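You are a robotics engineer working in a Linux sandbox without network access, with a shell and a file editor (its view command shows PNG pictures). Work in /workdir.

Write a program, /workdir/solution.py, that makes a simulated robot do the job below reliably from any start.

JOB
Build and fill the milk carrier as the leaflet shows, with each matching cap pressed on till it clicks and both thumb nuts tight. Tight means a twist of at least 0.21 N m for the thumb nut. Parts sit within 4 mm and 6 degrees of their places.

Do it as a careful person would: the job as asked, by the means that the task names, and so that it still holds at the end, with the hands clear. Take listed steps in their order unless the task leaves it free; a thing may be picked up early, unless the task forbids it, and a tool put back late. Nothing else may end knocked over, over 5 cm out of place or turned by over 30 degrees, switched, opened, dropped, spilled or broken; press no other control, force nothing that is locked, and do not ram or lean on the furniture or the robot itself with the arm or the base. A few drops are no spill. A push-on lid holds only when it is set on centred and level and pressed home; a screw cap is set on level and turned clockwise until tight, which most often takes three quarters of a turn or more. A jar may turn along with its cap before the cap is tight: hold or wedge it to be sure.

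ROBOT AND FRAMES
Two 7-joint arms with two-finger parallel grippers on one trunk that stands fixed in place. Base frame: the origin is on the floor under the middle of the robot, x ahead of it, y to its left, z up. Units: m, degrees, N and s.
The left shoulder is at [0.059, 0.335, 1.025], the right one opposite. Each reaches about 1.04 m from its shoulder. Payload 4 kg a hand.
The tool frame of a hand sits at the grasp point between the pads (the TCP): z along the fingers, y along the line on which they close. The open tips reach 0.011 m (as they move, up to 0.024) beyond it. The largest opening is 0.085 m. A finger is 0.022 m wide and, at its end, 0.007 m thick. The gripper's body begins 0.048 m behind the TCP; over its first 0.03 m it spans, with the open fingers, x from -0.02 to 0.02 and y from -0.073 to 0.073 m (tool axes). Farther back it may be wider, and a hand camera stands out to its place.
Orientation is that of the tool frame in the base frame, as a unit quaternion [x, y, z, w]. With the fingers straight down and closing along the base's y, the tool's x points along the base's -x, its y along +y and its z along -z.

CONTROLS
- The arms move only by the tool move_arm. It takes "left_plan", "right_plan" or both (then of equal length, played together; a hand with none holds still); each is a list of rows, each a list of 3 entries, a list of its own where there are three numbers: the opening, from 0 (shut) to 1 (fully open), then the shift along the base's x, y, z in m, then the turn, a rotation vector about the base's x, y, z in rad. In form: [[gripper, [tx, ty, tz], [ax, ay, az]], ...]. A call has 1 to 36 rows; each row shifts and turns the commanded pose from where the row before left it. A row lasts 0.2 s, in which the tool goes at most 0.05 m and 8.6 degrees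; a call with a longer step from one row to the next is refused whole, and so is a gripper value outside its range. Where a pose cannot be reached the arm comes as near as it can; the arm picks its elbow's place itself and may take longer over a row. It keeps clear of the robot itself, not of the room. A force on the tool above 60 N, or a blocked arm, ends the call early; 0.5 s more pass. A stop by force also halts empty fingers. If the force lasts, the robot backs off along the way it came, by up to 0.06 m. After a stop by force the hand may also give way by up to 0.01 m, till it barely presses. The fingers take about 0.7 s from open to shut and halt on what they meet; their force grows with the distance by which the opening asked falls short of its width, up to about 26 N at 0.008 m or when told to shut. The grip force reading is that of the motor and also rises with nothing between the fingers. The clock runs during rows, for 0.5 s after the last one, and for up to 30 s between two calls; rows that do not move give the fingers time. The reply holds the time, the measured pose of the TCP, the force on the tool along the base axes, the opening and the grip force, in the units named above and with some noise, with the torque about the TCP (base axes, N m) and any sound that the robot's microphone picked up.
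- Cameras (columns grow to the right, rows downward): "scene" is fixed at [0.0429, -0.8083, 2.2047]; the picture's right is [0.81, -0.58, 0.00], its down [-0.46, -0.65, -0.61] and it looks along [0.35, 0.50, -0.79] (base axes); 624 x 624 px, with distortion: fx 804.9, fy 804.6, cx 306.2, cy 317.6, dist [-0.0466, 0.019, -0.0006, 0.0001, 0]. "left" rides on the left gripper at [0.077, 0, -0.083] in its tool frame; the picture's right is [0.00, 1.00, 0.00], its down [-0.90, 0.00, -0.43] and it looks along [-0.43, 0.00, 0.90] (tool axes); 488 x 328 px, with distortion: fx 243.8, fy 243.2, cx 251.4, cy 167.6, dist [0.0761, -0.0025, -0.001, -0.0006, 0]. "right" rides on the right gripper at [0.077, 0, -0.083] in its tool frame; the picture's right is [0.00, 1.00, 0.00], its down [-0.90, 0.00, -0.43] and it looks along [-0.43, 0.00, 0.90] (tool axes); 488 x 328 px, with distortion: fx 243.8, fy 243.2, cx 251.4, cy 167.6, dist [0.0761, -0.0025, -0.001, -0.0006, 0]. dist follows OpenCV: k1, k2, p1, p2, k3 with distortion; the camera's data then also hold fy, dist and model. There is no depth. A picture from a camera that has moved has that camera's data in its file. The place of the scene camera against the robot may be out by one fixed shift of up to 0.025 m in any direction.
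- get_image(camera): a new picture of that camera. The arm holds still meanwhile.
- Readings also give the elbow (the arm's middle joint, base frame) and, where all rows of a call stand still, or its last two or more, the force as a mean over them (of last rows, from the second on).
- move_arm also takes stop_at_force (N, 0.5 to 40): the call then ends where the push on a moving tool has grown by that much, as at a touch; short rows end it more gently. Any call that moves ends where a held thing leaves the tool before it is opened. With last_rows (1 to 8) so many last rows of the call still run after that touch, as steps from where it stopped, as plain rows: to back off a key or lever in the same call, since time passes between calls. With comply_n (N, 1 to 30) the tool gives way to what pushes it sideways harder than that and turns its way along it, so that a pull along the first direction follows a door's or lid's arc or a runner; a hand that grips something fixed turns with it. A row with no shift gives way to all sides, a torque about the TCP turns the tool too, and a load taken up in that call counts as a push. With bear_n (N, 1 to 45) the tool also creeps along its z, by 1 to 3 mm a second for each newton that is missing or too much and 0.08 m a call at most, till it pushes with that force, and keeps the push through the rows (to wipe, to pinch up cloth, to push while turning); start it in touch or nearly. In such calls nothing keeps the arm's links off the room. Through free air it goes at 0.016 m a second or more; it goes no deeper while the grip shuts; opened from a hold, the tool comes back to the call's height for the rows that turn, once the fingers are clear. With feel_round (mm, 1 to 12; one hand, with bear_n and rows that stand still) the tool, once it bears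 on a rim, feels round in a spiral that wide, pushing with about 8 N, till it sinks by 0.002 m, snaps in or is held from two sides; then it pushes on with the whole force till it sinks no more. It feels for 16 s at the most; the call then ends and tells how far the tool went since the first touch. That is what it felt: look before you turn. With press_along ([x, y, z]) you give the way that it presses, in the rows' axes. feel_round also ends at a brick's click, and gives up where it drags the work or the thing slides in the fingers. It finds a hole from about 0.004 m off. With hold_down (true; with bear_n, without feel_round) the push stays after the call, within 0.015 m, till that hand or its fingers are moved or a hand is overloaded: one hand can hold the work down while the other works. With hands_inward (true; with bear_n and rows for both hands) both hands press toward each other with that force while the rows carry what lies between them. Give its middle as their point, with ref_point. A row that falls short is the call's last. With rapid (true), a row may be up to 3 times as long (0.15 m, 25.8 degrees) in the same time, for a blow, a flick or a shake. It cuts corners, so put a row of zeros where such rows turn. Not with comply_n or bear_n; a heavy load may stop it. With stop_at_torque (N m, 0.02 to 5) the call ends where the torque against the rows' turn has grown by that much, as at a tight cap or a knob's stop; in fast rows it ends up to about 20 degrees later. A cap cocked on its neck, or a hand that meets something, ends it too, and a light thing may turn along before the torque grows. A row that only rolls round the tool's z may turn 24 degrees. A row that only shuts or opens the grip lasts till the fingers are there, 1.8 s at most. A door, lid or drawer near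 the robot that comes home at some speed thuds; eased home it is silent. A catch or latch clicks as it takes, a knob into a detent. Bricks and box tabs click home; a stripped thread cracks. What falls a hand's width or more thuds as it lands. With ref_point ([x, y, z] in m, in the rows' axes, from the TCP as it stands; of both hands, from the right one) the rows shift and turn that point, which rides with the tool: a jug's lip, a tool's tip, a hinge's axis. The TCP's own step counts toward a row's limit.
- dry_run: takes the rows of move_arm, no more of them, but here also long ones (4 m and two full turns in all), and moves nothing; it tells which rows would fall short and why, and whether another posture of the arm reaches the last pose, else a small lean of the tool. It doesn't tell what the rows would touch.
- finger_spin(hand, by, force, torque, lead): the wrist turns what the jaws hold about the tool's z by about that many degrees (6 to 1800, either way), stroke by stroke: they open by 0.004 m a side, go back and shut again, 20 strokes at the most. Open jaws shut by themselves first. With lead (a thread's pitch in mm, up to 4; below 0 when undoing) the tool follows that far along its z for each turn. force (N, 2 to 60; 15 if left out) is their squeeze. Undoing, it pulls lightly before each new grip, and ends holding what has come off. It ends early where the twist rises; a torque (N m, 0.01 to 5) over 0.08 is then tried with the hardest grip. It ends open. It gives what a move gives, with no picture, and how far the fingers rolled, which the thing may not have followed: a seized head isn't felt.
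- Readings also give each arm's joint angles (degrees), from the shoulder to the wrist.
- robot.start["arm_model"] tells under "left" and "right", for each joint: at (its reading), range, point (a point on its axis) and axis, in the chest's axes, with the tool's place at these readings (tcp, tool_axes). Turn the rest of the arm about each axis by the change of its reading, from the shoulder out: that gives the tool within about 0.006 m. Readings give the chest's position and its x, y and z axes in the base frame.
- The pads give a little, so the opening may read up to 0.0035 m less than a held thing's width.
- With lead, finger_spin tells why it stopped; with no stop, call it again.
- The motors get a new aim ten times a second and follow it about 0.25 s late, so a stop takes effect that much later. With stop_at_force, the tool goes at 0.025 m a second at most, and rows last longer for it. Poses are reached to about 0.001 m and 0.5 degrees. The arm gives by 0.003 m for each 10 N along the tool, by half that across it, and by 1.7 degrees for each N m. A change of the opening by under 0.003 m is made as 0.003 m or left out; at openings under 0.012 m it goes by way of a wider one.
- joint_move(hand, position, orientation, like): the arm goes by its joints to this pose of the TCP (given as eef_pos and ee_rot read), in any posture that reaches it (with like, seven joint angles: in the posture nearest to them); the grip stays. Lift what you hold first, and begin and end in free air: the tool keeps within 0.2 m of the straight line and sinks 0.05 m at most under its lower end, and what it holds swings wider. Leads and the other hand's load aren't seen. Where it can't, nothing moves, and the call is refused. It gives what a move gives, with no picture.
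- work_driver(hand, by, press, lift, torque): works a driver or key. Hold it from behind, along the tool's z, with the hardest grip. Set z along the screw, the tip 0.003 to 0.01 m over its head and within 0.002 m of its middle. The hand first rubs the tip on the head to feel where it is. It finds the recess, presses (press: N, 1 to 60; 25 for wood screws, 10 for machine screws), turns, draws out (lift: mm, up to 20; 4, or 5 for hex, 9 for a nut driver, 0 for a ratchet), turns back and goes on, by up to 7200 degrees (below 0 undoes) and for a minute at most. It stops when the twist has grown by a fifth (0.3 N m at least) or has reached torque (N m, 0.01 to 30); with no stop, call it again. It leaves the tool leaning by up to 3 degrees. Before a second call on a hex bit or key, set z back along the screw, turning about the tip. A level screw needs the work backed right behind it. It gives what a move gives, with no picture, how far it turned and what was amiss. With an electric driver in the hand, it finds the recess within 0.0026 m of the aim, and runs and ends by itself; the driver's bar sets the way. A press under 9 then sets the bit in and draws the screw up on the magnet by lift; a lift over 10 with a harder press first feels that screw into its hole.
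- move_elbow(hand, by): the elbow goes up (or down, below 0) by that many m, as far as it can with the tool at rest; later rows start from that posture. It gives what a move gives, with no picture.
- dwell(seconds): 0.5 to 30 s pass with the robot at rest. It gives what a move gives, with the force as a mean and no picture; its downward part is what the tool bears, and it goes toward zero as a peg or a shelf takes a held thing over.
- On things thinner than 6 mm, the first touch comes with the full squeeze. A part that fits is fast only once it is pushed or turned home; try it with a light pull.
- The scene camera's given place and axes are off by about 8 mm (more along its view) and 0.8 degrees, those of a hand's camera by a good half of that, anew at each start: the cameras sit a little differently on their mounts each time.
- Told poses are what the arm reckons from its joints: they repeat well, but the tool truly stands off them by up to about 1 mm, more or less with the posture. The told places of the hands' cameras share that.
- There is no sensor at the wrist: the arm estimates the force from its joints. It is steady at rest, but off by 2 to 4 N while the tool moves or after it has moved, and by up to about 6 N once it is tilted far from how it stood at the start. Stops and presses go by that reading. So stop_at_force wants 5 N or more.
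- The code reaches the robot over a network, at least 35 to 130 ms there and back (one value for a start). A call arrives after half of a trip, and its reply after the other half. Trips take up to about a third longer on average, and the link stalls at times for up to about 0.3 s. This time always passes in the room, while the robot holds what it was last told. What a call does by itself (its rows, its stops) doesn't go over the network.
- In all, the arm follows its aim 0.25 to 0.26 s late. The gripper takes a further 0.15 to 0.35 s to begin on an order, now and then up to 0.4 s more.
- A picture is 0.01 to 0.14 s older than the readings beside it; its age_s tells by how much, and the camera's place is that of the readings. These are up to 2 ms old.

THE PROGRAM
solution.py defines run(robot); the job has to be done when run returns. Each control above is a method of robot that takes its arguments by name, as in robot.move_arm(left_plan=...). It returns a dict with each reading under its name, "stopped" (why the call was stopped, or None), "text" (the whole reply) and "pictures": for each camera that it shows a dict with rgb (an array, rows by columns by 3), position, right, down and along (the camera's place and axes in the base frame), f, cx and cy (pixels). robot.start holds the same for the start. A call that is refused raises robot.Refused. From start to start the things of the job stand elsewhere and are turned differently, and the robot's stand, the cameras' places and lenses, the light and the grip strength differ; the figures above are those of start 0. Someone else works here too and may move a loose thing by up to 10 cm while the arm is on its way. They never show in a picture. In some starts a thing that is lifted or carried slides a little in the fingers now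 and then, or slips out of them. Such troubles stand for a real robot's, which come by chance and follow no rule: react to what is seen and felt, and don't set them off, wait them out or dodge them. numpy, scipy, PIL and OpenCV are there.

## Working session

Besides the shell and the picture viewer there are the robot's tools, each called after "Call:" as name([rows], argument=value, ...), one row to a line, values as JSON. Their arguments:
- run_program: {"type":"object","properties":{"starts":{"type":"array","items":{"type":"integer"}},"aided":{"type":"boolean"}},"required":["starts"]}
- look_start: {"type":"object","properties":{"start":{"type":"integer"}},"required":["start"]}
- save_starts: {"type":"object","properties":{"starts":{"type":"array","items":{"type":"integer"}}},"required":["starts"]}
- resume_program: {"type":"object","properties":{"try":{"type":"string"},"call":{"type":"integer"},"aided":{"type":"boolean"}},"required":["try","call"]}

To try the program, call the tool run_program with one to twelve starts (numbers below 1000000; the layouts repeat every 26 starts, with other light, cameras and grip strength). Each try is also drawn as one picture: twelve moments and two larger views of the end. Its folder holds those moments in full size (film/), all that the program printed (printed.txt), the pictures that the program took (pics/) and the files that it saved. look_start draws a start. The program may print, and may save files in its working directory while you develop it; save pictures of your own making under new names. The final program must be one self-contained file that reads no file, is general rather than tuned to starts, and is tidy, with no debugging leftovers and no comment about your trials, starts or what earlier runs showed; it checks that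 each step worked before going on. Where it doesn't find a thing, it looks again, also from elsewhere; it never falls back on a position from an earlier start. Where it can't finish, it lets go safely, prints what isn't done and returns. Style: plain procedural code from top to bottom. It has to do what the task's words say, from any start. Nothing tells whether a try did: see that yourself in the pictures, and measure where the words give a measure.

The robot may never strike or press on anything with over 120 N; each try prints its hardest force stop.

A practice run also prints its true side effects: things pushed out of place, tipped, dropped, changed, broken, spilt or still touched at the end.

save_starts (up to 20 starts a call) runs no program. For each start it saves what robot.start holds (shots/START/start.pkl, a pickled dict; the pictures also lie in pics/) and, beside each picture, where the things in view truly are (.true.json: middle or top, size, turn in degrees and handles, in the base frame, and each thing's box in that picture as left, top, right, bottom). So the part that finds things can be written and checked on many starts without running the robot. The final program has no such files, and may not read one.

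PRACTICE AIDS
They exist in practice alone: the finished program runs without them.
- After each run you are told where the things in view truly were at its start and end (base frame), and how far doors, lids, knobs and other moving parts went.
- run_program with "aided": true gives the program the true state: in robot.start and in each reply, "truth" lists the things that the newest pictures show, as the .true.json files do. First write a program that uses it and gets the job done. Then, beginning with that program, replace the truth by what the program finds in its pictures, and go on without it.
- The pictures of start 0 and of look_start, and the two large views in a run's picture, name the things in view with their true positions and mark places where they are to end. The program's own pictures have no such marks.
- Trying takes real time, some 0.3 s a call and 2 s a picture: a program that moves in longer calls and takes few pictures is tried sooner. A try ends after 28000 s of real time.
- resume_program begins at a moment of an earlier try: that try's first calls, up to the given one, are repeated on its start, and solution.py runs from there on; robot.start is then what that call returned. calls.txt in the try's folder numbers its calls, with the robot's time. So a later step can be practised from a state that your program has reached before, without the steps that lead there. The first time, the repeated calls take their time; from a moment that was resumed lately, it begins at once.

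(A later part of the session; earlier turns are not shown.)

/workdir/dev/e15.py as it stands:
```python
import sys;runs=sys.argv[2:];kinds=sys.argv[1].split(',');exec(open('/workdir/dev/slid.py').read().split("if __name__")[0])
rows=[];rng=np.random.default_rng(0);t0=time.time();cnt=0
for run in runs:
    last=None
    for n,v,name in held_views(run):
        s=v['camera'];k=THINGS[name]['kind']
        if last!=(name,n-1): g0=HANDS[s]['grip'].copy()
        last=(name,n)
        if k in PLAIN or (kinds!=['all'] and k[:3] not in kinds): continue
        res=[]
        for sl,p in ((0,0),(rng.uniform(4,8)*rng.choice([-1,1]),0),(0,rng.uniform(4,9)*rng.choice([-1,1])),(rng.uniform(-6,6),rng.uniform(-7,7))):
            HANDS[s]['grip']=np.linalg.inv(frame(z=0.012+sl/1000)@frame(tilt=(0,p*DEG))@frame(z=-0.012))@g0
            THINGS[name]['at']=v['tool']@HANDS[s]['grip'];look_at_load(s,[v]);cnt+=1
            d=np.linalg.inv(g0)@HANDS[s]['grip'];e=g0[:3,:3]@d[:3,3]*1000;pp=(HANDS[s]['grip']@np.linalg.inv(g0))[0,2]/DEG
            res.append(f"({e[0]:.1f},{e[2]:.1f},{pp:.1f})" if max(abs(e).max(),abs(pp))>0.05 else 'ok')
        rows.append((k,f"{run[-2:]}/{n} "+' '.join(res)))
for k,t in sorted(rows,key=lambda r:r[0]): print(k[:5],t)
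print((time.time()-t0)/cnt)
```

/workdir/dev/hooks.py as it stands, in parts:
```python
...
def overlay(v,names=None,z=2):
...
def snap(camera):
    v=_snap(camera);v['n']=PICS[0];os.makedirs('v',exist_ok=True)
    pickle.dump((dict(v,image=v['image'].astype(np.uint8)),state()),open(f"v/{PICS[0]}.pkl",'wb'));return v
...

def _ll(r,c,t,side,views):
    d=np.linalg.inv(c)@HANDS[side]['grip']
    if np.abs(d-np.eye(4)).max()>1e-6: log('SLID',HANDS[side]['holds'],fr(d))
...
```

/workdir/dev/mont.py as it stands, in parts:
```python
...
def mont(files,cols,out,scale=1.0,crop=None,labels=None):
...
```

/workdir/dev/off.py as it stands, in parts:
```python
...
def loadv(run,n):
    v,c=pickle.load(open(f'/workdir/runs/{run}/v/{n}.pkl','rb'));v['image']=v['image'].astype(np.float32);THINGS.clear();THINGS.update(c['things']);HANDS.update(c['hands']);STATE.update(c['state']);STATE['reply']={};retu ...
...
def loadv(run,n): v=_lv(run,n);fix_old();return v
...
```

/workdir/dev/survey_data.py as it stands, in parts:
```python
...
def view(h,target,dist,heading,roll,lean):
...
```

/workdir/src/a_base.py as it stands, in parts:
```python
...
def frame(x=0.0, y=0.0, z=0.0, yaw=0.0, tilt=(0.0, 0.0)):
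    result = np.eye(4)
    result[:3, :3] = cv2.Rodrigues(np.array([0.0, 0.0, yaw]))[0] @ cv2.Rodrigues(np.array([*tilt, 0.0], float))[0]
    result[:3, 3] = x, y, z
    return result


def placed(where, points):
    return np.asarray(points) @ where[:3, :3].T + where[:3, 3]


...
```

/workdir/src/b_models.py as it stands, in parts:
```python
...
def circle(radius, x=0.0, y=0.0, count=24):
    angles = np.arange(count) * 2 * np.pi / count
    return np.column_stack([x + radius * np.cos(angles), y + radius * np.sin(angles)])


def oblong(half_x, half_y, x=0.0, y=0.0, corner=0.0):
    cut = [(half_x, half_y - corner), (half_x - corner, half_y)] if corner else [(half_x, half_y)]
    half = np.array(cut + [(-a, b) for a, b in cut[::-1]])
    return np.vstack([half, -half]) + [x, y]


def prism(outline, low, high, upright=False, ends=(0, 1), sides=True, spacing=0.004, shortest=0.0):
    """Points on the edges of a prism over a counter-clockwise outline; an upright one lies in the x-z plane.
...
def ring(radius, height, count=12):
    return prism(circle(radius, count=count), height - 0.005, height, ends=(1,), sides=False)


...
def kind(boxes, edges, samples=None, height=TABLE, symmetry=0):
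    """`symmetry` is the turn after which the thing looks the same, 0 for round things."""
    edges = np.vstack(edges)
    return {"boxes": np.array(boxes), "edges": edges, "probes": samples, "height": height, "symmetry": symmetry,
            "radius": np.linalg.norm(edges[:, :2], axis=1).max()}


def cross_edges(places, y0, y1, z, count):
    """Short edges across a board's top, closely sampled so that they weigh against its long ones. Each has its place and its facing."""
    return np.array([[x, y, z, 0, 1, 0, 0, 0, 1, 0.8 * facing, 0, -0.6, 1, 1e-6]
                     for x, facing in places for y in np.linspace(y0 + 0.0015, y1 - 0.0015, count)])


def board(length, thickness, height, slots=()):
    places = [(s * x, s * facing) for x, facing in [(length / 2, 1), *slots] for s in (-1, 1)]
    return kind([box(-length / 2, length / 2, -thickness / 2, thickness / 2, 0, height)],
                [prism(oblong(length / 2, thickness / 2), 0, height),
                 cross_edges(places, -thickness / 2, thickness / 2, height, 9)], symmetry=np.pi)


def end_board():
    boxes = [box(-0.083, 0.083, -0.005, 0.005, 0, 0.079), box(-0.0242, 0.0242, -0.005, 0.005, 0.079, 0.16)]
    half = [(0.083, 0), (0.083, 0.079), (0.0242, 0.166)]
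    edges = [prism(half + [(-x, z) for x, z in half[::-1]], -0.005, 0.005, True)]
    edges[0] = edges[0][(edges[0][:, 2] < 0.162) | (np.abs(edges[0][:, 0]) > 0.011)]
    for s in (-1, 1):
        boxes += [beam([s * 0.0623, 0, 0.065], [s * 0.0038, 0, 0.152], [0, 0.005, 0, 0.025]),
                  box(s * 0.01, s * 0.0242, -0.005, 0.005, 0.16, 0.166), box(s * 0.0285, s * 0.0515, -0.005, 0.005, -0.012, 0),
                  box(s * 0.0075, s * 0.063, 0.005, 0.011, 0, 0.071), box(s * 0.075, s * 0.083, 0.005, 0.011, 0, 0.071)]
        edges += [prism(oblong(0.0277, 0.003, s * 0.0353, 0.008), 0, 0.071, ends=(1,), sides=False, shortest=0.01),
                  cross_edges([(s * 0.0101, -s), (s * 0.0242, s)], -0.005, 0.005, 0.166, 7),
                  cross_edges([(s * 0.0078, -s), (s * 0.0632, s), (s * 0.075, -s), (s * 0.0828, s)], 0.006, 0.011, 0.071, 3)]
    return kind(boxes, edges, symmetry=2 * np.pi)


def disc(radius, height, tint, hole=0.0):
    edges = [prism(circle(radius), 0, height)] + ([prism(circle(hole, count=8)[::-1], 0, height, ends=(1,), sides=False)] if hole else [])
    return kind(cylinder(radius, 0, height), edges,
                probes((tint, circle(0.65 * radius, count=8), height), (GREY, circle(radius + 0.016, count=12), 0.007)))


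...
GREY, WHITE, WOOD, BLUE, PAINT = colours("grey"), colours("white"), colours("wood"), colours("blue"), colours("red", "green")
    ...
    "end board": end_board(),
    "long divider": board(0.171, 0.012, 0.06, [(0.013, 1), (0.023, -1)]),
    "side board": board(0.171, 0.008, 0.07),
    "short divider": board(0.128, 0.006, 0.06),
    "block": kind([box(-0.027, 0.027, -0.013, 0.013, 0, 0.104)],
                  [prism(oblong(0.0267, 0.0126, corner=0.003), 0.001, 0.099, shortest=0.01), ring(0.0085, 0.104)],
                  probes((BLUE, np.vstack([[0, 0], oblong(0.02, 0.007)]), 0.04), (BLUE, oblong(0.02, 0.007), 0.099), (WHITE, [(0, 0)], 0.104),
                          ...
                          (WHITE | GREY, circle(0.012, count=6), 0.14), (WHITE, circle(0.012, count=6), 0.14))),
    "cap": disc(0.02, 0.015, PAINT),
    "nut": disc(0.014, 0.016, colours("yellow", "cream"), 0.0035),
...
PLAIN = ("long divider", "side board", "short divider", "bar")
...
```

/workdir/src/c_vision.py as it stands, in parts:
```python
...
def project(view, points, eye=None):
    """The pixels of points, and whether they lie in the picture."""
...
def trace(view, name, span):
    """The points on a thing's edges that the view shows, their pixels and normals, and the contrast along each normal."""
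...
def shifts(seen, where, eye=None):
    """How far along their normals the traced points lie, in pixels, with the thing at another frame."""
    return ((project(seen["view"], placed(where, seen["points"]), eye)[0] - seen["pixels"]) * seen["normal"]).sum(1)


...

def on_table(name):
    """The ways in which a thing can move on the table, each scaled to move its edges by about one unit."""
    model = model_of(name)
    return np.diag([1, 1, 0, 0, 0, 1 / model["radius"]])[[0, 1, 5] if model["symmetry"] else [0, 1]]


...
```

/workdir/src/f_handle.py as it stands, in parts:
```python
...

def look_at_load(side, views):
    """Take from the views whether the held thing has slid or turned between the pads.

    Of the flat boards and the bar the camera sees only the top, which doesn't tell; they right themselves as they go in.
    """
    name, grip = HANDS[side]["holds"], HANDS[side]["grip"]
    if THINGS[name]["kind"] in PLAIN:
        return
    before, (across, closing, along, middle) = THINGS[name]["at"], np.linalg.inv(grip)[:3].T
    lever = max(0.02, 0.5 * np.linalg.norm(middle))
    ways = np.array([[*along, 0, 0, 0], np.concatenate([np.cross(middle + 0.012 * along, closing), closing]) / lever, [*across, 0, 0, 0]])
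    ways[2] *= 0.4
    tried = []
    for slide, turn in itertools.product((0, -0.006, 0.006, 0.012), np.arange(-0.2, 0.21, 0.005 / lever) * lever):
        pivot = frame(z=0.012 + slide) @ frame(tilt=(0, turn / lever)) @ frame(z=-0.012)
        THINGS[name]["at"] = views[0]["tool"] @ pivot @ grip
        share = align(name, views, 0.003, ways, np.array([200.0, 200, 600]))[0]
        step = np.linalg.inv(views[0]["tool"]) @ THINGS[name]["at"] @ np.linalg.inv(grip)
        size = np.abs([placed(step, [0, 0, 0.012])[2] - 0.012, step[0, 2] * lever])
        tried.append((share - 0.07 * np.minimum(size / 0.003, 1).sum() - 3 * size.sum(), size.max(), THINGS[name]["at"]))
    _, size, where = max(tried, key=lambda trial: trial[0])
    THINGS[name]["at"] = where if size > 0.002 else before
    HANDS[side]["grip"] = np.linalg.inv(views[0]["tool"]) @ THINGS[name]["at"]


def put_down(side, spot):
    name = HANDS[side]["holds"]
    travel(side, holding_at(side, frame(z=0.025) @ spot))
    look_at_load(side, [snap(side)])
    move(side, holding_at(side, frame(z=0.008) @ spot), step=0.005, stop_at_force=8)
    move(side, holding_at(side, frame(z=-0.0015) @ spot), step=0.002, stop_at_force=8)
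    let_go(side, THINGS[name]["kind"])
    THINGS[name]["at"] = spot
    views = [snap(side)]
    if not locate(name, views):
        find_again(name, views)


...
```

View /tmp/m.png

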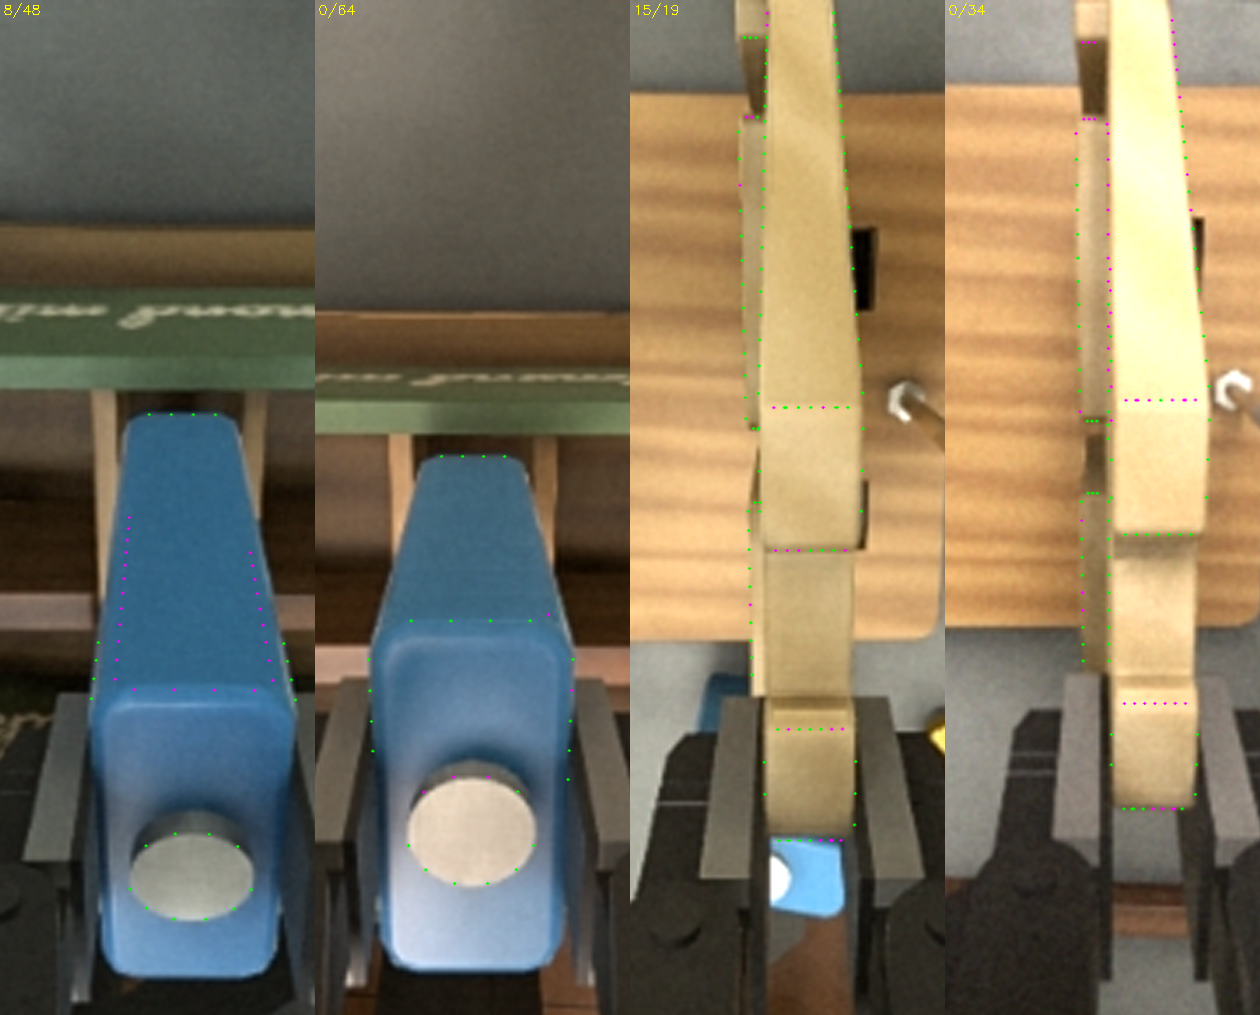

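```bash
cd /workdir && python - <<'E'
f='src/f_handle.py';s=open(f).read()
a=s.index('def look_at_load');z=s.index('def put_down')
s=s[:a]+'''def look_at_load(side, view):
    """Take from the view whether the held thing has slid along the fingers or turned between the pads.

    Of the flat boards and the bar the camera sees only the top, which doesn't tell; they right themselves as they go in.
    """
    name, hand = HANDS[side]["holds"], HANDS[side]
    seen = None if THINGS[name]["kind"] in PLAIN else trace(view, name, 0.001)
    if not seen:
        return
    lever = max(0.03, 0.6 * np.linalg.norm(hand["grip"][:3, 3]))
    slips = np.array(list(itertools.product(np.arange(-20, 27) * 0.0005, np.arange(-0.25, 0.25, 0.0005 / lever), np.arange(-2, 3) * 0.0005)))
    steps = np.tile(np.eye(4), (len(slips), 1, 1))
    steps[:, :3, :3] = Rotation.from_rotvec(slips[:, 1:2] * [0, 1, 0]).as_matrix()
    steps[:, :3, 3] = slips[:, [2, 1, 0]] * [1, 0, 1] + [0, 0, 0.012] - 0.012 * steps[:, :3, 2]
    points = placed(hand["grip"], seen["points"])
    moves = np.array([shifts(seen, view["tool"] @ step @ hand["grip"]) for step in (frame(z=0.002), frame(tilt=(0, 0.002 / lever)))])
    weights = np.minimum(np.abs(moves).max(0) / 2, 1) ** 2
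    use = weights > 0.1
    merit = np.concatenate([edge_match(view, (view["tool"] @ some)[:, None, :3, :3] @ points[use, :, None] + (view["tool"] @ some)[:, None, :3, 3:],
                                       seen["normal"][use]) @ weights[use] for some in np.array_split(steps, 20)]) / weights[use].sum()
    sizes = np.abs(slips * [1, lever, 1])
    best = np.argmax(merit - np.minimum(sizes[:, :2], 0.003).sum(1) * 20 - sizes @ [3, 3, 30])
    if sizes[best, :2].max() > 0.0017:
        hand["grip"] = steps[best] @ hand["grip"]
        THINGS[name]["at"] = view["tool"] @ hand["grip"]


'''+s[z:]
s=s.replace("look_at_load(side, [snap(side)])","look_at_load(side, snap(side))")
open(f,'w').write(s)
f='src/g_build.py';s=open(f).read();s=s.replace("look_at_load(side, views)","look_at_load(side, views[0])");open(f,'w').write(s)
f='src/c_vision.py';s=open(f).read()
s=s.replace('''def on_table(name):''','''def edge_match(view, points, normals):
    """How well each point lies on an edge that runs across its normal: about 1 on any clear edge and 0 off it."""
    if "tensor" not in view:
        image = cv2.GaussianBlur(cv2.resize(view["image"], None, fx=3, fy=3, interpolation=cv2.INTER_CUBIC), (0, 0), 2)
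        dy, dx = np.gradient(image, 1 / 3, axis=(0, 1))
        tensor = np.dstack([(dx * dx).sum(2), 2 * (dx * dy).sum(2), (dy * dy).sum(2)])
        usual = cv2.GaussianBlur(tensor[..., 0] + tensor[..., 2], (0, 0), 8) + (0.03 * (image.mean(2) + 30)) ** 2
        view["tensor"] = tensor / (2.5 * usual[..., None])
    pixels, inside = project(view, points[..., 0])
    u, v = np.moveaxis(np.where(inside[..., None], 3 * pixels + 1.5, 0).astype(int), -1, 0)
    return inside * np.minimum((view["tensor"][v, u] * (normals[:, [0, 0, 1]] * normals[:, [0, 1, 1]])).sum(-1), 1.2)


def on_table(name):''');open(f,'w').write(s)
f='src/b_models.py';s=open(f).read()
s=s.replace('''kind([box(-0.027, 0.027, -0.013, 0.013, 0, 0.104)],
                  [prism(oblong(0.0267, 0.0126, corner=0.003), 0.001, 0.099, shortest=0.01), ring(0.0085, 0.104)],''','''kind([box(-0.026, 0.026, -0.0115, 0.0115, 0, 0.098), box(-0.006, 0.006, -0.006, 0.006, 0.098, 0.104)],
                  [prism(circle(0.004, count=16)[:, :] + np.repeat(oblong(0.0228, 0.0087), 4, 0), 0.001, 0.099, ends=()),
                   prism(oblong(0.0267, 0.0126, corner=0.003), 0.001, 0.099, sides=False, spacing=0.002, shortest=0.01), ring(0.0085, 0.104, 20)],''').replace('count=16)[:, :]','count=16)')
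open(f,'w').write(s)
E
sed -i 's/look_at_load(s,\[v\])/look_at_load(s,v)/' dev/e15.py; sed -i "s/^def _ll(r,c,t,side,views)/def _ll(r,c,t,side,view)/" dev/hooks.py
sed -i 's/^for k,t in sorted(rows.*/[print(k[:5],t.replace(".0,",",").replace("-0,","0,")) for k,t in sorted(rows,key=lambda r:r[0])]/' dev/e15.py
OMP_NUM_THREADS=1 python dev/e15.py all 020_start0 020_start8 020_start15
```

```text
block t0/64 ok (-0.2,0.3,0.2) (0.3,0,0.2) (0.1,0.9,0.7)
block t0/68 ok (0,-0.3,0.0) (0.4,0,0.2) (0.1,-0.2,0.1)
block t8/48 ok (0.2,-0.6,-0.2) (0.1,-0.5,-0.2) (0.4,-0.1,0.3)
block t8/52 (4.6,-2.5,2.5) (0,-0.2,0.0) (2.7,-1.1,1.8) (4.2,-2.5,2.4)
bottl t0/71 ok (0.4,0,0.4) (1,-0.8,0.4) (0.8,-0.9,0.4)
bottl t0/74 ok (0.4,-0.9,-0.1) (0.7,0.1,0.3) (0.7,0,0.3)
bottl t0/77 ok (0.3,-0.7,0.3) (0.8,-0.2,0.6) (0.1,-0.6,0.3)
bottl t0/80 ok (0.3,-0.6,0.1) (0.4,-0.5,0.2) (0.5,-0.7,0.2)
bottl t8/55 ok (0.7,-0.4,0.1) (0.5,-0.5,0.0) (1,-1.2,-0.0)
bottl t8/58 ok (0.2,-1.1,-0.4) (0.7,-1,-0.1) (0.1,-1.2,-0.4)
bottl t8/61 ok (0.3,-1.1,-0.1) (1,-1,0.2) (0.9,-0.7,0.2)
bottl t8/64 ok (0.2,-1.1,-0.1) (0.1,-1,-0.2) (0.6,-1,0.0)
bottl 15/16 ok (1.3,1.5,0.9) (2.2,0.9,1.1) (-2.1,-2.1,-1.1)
cap t0/18 (0,-5.5,-0.0) (0,-6.5,0.0) (0.1,-5.5,0.4) (-1,-4.2,-1.5)
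cap t0/84 ok (0,-1.1,-0.0) (-0.1,-1,-0.3) (0.7,-0.9,2.8)
cap t0/88 ok (0,-1.2,-0.0) (-0.2,-1,-0.8) (-0.1,-0.9,-0.2)
cap t0/92 (0.7,-2,-1.0) (0.4,-1.5,-1.0) (0.1,-1,-1.4) (0.8,-2.5,-1.0)
cap t0/96 ok (0.4,-1.7,-1.0) (0.4,-1.5,-0.4) (-0.2,-0.9,-1.4)
cap t8/68 ok (0.4,-1.9,-1.0) (0.1,-1.5,-1.4) (0.3,-1.7,-0.9)
cap t8/72 (1,-2,-0.0) (0.5,-1.3,-0.0) (0.4,-1.5,-0.4) (0.3,-1.5,-1.0)
cap t8/76 ok (0.2,-1.8,-1.0) (-0.4,-1,-1.6) (-0.2,-1.3,-0.6)
cap t8/80 ok (0.5,-1.6,-0.0) (0.4,-1.5,-0.5) (0.3,-1.5,-0.8)
end b t0/30 ok (-0.6,0.2,-0.0) (-1.8,0.1,-0.5) (19.5,4.5,7.2)
end b t0/31 ok (-2.9,2.4,-1.1) (-3.2,0.4,-1.6) (-2.5,2.6,-0.9)
end b t0/34 ok (1.1,1,0.4) (1.6,0.8,0.6) (1.3,1.1,0.5)
end b t0/35 ok (0.8,1,0.3) (0.8,0.9,0.3) (0.9,1.2,0.4)
end b t8/14 ok (-1,0.1,-0.4) (-1.1,0.1,-0.4) (-0.9,0.2,-0.4)
end b t8/15 ok (-0.9,0.1,-0.4) (-0.8,0.1,-0.3) (-0.8,0.2,-0.3)
end b t8/18 (17.5,-2.5,6.3) (17.6,-2,6.7) (16.9,-2.6,6.1) (17.4,-2.2,6.5)
end b t8/19 (15,-2.2,5.8) (12.6,15.6,4.6) (15.3,-2.2,5.9) (15.3,-1.7,6.1)
end b 15/19 ok (-0.2,-0.2,-0.3) (-10.3,0.1,-3.5) (1.3,4.8,0.6)
end b 15/20 ok (19.2,3.6,6.6) (-1.7,0.7,-0.6) (-1.4,0.4,-0.5)
nut t0/22 ok (-0.6,0.3,-1.0) ok (-0.8,0.5,-1.3)
nut t8/88 ok (-0.5,0.5,-0.0) (0.2,0,0.6) (0.7,-1.9,3.2)
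nut t8/89 ok (-0.4,0.7,1.0) (0.5,0,2.0) (0.4,0.1,2.3)
nut t8/90 ok (0.8,1,1.0) (0.9,1,1.7) (0.1,1.8,0.9)
nut t8/91 ok (0.2,2.3,1.0) (1.7,0.5,2.6) (0.6,1.4,0.8)
nut t8/95 (-0.3,4.5,-1.0) (-0.2,4.6,-1.0) (-0.2,4.5,-0.8) (-0.5,4.8,-1.5)
nut t8/99 ok (0,-0.8,-0.0) (-0.8,0,-1.2) (-0.3,-0.6,-1.6)
nut t8/100 (-2.9,1.2,-13.2) (-1.2,-1.6,-13.2) (1.2,8.9,6.6) (-2.9,1.2,-13.4)
0.49769985526800153
```

```bash
cd /workdir && cat > dev/e16.py <<'E'
import sys;exec(open('/workdir/dev/slid.py').read().split("if __name__")[0])
ims=[]
for run,n0,n,sl,p in (('020_start8',18,18,0,0),('020_start8',18,19,0,0),('020_start15',19,20,6,0),('020_start0',30,30,3,6),('020_start8',52,52,0,0)):
    v=loadv(run,n0);s=v['camera'];g0=HANDS[s]['grip'].copy();v=loadv(run,n);name=HANDS[s]['holds']
    HANDS[s]['grip']=np.linalg.inv(frame(z=0.012+sl/1000)@frame(tilt=(0,p*DEG))@frame(z=-0.012))@g0
    THINGS[name]['at']=v['tool']@HANDS[s]['grip'];ims.append(overlay(v,[name],2.5)[:,555:700]);look_at_load(s,v);ims.append(overlay(v,[name],2.5)[:,555:700])
mont(ims,10,'/tmp/m.png',1)
E
OMP_NUM_THREADS=1 python dev/e16.py
```

```text
(no output)
```

View /tmp/m.png

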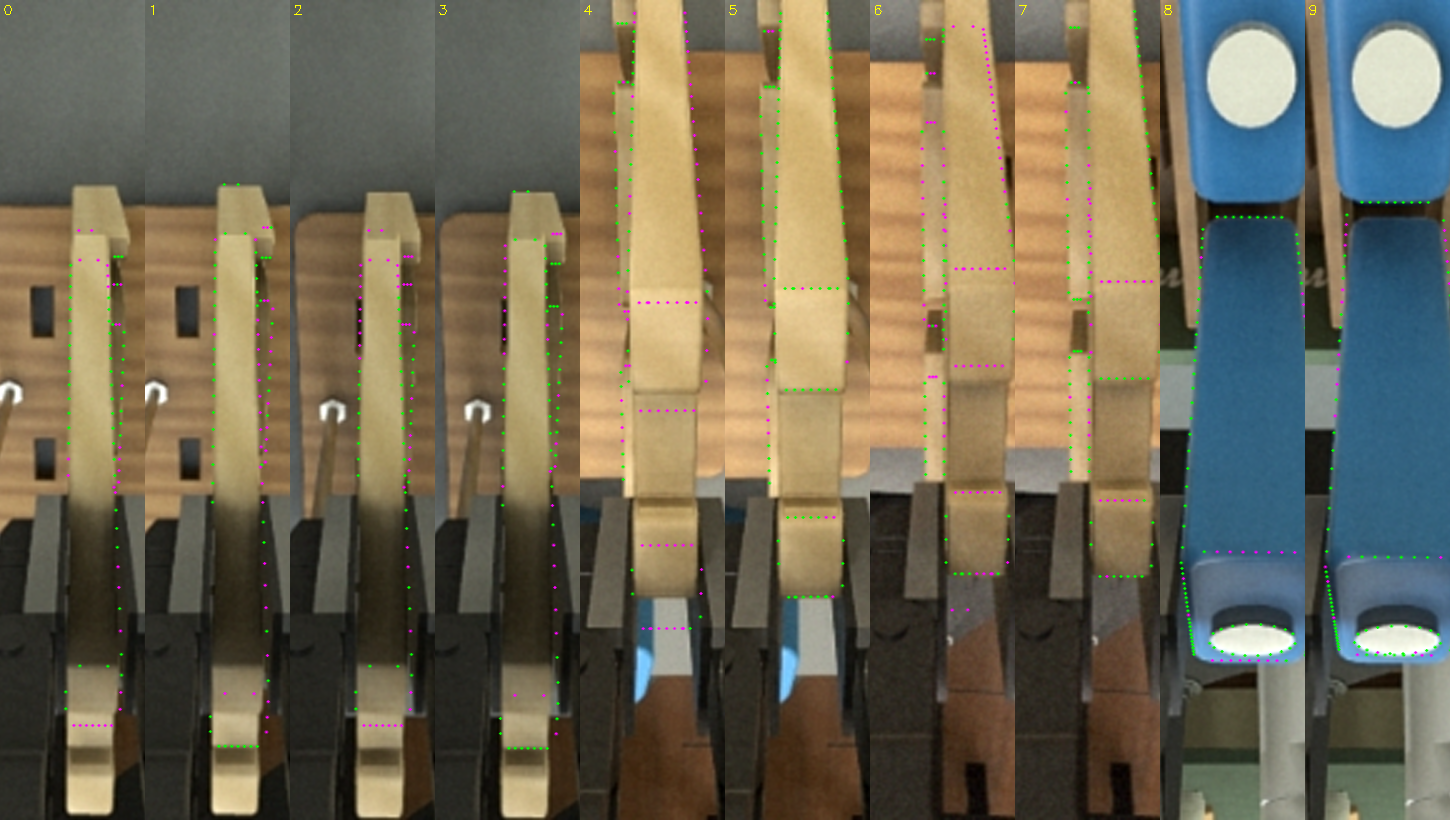

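```bash
cd /workdir && python - <<'E'
f='src/b_models.py';s=open(f).read()
a=s.index('def cross_edges');z=s.index('def end_board')
s=s[:a]+'''def cross_edges(places, y0, y1, z, count):
    """Short edges across a board at these places on each side of its middle, closely sampled so that they weigh against its long ones."""
    return np.array([[s * x, y, z, 0, 1, 0, 0, 0, 1, 0, 0, -1, 1, 1]
                     for x in places for s in (-1, 1) for y in np.linspace(y0 + 0.0015, y1 - 0.0015, count)])


def board(length, thickness, height, slots=()):
    return kind([box(-length / 2, length / 2, -thickness / 2, thickness / 2, 0, height)],
                [prism(oblong(length / 2, thickness / 2), 0, height),
                 cross_edges([length / 2, *slots], -thickness / 2, thickness / 2, height, 9)], symmetry=np.pi)


'''+s[z:]
s=s.replace('''        edges += [prism(oblong(0.0277, 0.003, s * 0.0353, 0.008), 0, 0.071, ends=(1,), sides=False, shortest=0.01),
                  cross_edges([(s * 0.0101, -s), (s * 0.0242, s)], -0.005, 0.005, 0.166, 7),
                  cross_edges([(s * 0.0078, -s), (s * 0.0632, s), (s * 0.075, -s), (s * 0.0828, s)], 0.006, 0.011, 0.071, 3)]
''','''        edges.append(prism(oblong(0.0277, 0.003, s * 0.0353, 0.008), 0, 0.071, ends=(1,), sides=False, shortest=0.01))
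    edges += [cross_edges([0.0101, 0.0242], -0.005, 0.005, 0.1657, 7), cross_edges([0.01], -0.005, 0.005, 0.1601, 7),
              cross_edges([0.0831], -0.005, 0.005, 0.079, 7), cross_edges([0.0831], -0.005, 0.011, 0.0005, 9),
              cross_edges([0.0078, 0.0632, 0.075, 0.0828], 0.006, 0.011, 0.071, 4)]
''').replace('[(0.013, 1), (0.023, -1)]','(0.013, 0.023)').replace('disc(0.02, 0.015, PAINT)','disc(0.02, 0.016, PAINT)')
open(f,'w').write(s)
f='src/f_handle.py';s=open(f).read()
s=s.replace("np.minimum(sizes[:, :2], 0.003).sum(1) * 20 - sizes @ [3, 3, 30])","np.minimum(sizes[:, :2], 0.003).sum(1) * 30 - sizes @ [3, 3, 30]);STATE['gain']=(merit[best],merit[sizes[:,:2].max(1)<0.0006].max())")
open(f,'w').write(s)
E
sed -i "s/else 'ok')/else 'ok');res[-1]+='%.2f\/%.2f'%STATE['gain'] if len(res)<4 else ''/" dev/e15.py
OMP_NUM_THREADS=1 python dev/e15.py end,blo,cap 020_start0 020_start8 020_start15
```

```text
block t0/64 ok0.80/0.81 (-0.1,0,-0.1)0.83/0.31 (0.4,0,0.3)0.81/0.28 (0,0.3,0.4)
block t0/68 ok0.80/0.80 (0.5,-0.2,0.3)0.76/0.19 (0.4,0,0.2)0.82/0.46 (-0.2,-0.2,-0.2)
block t8/48 ok0.80/0.83 (0,-0.2,0.0)0.84/0.38 (0.1,0,0.1)0.84/0.30 (0.3,0,0.5)
block t8/52 (4.6,-2.5,2.5)0.77/0.64 (4.7,-2.9,2.3)0.80/0.40 (3.2,-1.3,2.2)0.68/0.32 (4.2,-2.3,2.3)
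cap t0/18 (-1,-3.5,-0.0)0.94/0.12 (-0.5,-4,-0.0)0.90/0.63 (-0.6,-4,-0.6)0.93/0.19 (-1,-3.7,-1.5)
cap t0/84 ok0.72/0.72 (-0.3,-0.3,-1.0)0.70/0.19 (-0.3,0,-1.1)0.70/0.48 (-0.6,0.3,-0.9)
cap t0/88 ok0.80/0.80 (-0.3,-0.2,-1.0)0.78/0.15 (-0.7,0.5,-0.7)0.79/0.59 (0.4,2,1.5)
cap t0/92 ok0.75/0.70 (-0.3,-0.5,-1.9)0.72/0.30 (1.9,0,7.1)0.74/0.61 (-0.1,-0.5,-1.8)
cap t0/96 ok0.74/0.72 (-0.4,0.1,-1.0)0.73/0.16 (-0.1,0,3.6)0.78/0.49 (0.1,-0.2,3.2)
cap t8/68 ok0.81/0.76 (-0.3,-0.5,-1.9)0.79/0.20 (-0.5,0,-2.0)0.83/0.57 (-0.8,0.1,-2.3)
cap t8/72 ok0.99/0.99 (-0.1,-0.2,-1.0)1.00/0.10 (-1,-0.1,-4.1)0.97/0.86 (-0.3,0.1,-2.0)
cap t8/76 ok0.80/0.77 (-0.7,-0.2,-1.9)0.78/0.16 (-0.9,0,-1.6)0.83/0.43 (-1.4,0.8,-2.6)
cap t8/80 ok0.88/0.88 (0,-0.1,-0.0)0.85/0.14 (-0.2,0,-0.6)0.90/0.52 (-0.1,-0.1,-0.5)
end b t0/30 (-0.2,-2,-0.1)0.45/0.42 (-0.8,-2.6,-0.3)0.45/0.22 (-3.1,0.8,-1.4)0.29/0.13 (-16.1,0.2,-6.1)
end b t0/31 ok0.46/0.46 (-0.1,-2.3,-0.0)0.45/0.21 (-3.2,0.8,-1.4)0.43/0.10 (-2.7,2.3,-1.0)
end b t0/34 ok0.53/0.49 (1,1.1,0.4)0.51/0.30 (1.8,0.2,1.1)0.42/0.17 (2.9,2.1,1.1)
end b t0/35 ok0.60/0.56 (1.1,0.5,0.4)0.57/0.31 (1.6,0.8,0.6)0.56/0.25 (0.6,0.7,0.2)
end b t8/14 ok0.45/0.40 (0,-4.6,-0.0)0.38/0.26 (20.5,-0.7,7.6)0.40/0.10 (16.8,0.8,6.3)
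end b t8/15 ok0.49/0.45 (-1.2,-0.5,-0.5)0.46/0.16 (-0.7,0.1,-0.3)0.44/0.26 (0.3,-0.9,-0.1)
end b t8/18 (17,5.8,6.9)0.60/0.33 (16.6,6.1,6.9)0.64/0.26 (16.9,5.8,6.9)0.59/0.35 (16.8,5.3,6.7)
end b t8/19 (14,5.3,5.8)0.53/0.19 (14.6,6,6.3)0.58/0.11 (13.9,5.3,5.7)0.56/0.17 (14.4,6,6.1)
end b 15/19 ok0.48/0.44 (0.1,-2.1,-0.1)0.51/0.14 (-0.9,0,-0.1)0.42/0.07 (-9.1,4,-3.0)
end b 15/20 ok0.41/0.41 (0.5,1.5,0.2)0.44/0.15 (19.8,0.3,7.5)0.41/0.12 (-10,6.4,-3.6)
0.4820397418478261
```

```bash
cd /workdir && python - <<'E'
f='src/f_handle.py';s=open(f).read()
a=s.index('    use = weights > 0.1');z=s.index('    sizes = np.abs(slips')
s=s[:a]+'''    if THINGS[name]["kind"] == "end board":
        weights *= np.abs(seen["normal"][:, 1]) > 0.7
    use = weights > 0.1
    merit = np.concatenate([edge_match(view, view["tool"] @ some, points[use], seen["normal"][use], weights[use]) for some in np.array_split(steps, 20)])
'''+s[z:]
open(f,'w').write(s)
f='src/c_vision.py';s=open(f).read()
s=s.replace('''def edge_match(view, points, normals):
    """How well each point lies on an edge that runs across its normal: about 1 on any clear edge and 0 off it."""''','''def edge_match(view, frames, points, normals, weights):
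    """For each frame, how well the points lie on edges that run across their normals: near 1 on clear edges and 0 off them."""''')
s=s.replace("project(view, points[..., 0])","project(view, points @ frames[:, :3, :3].transpose(0, 2, 1) + frames[:, None, :3, 3])")
s=s.replace('''    return inside * np.minimum((view["tensor"][v, u] * (normals[:, [0, 0, 1]] * normals[:, [0, 1, 1]])).sum(-1), 1.2)
''','''    match = np.minimum((view["tensor"][v, u] * (normals[:, [0, 0, 1]] * normals[:, [0, 1, 1]])).sum(-1), 1.2)
    return (inside * match) @ weights / np.maximum(inside @ weights, 0.7 * weights.sum())
''').replace("(0.03 * (image.mean(2) + 30))","(0.02 * (image.mean(2) + 30))")
open(f,'w').write(s)
E
OMP_NUM_THREADS=1 python dev/e15.py end,blo 020_start0 020_start8 020_start15
```

```text
block t0/64 ok0.81/0.84 (-0.1,-0.4,-0.4)0.88/0.37 (0.1,0,0.1)0.79/0.48 (-2.5,-2,-1.6)
block t0/68 ok0.82/0.82 ok0.82/0.29 (-0.1,0,-0.1)0.81/0.33 (0.4,-0.7,-0.0)
block t8/48 ok0.81/0.84 (0.4,-0.8,-0.4)0.86/0.38 (0.2,0,0.1)0.80/0.46 (-0.1,-0.2,-0.0)
block t8/52 (4.6,-2.5,2.5)0.79/0.65 (0.1,0.4,0.8)0.71/0.29 (3.1,-1.3,2.1)0.72/0.27 (3,-1.5,2.0)
end b t0/30 (-0.2,-2,-0.1)0.46/0.41 (-1,-2.4,-0.4)0.46/0.22 (-1.9,-0.4,-0.5)0.42/0.28 (19.3,4.3,7.1)
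end b t0/31 (-0.2,-2,-0.1)0.48/0.46 (0,-2.1,-0.0)0.47/0.22 (-2.8,1.7,-1.1)0.41/0.17 (0.5,-0.7,0.6)
end b t0/34 ok0.55/0.50 (1.4,1.1,0.6)0.53/0.32 (21.1,0.9,8.2)0.47/0.22 (1.2,1,0.4)
end b t0/35 ok0.61/0.58 (1,0.6,0.4)0.58/0.29 (1.2,0.9,0.5)0.55/0.20 (2.9,2.1,1.1)
end b t8/14 ok0.47/0.43 (-0.9,-0.2,-0.4)0.44/0.20 (11.6,0.4,4.6)0.41/0.29 (-0.9,-2.6,-0.4)
end b t8/15 ok0.52/0.47 (-0.6,-0.2,-0.2)0.44/0.37 (-0.9,0.1,-0.3)0.47/0.13 (-0.8,-0.1,-0.3)
end b t8/18 (17,5.8,6.9)0.62/0.34 (16.5,4.8,6.4)0.54/0.18 (16.9,5.8,6.9)0.61/0.39 (16.8,5.6,6.7)
end b t8/19 (14,5.3,5.8)0.55/0.19 (13.9,4.2,5.5)0.46/0.13 (14.3,5.3,5.9)0.53/0.36 (13.4,4.6,5.4)
end b 15/19 ok0.49/0.45 (0,-2.1,-0.2)0.54/0.16 (-0.5,0,0.0)0.47/0.34 (-1,-1.4,-0.4)
end b 15/20 ok0.43/0.44 (0.5,1.8,0.2)0.48/0.17 (-1.8,0.2,-0.7)0.45/0.06 (19.2,-0.8,7.0)
0.6079389069761548
```

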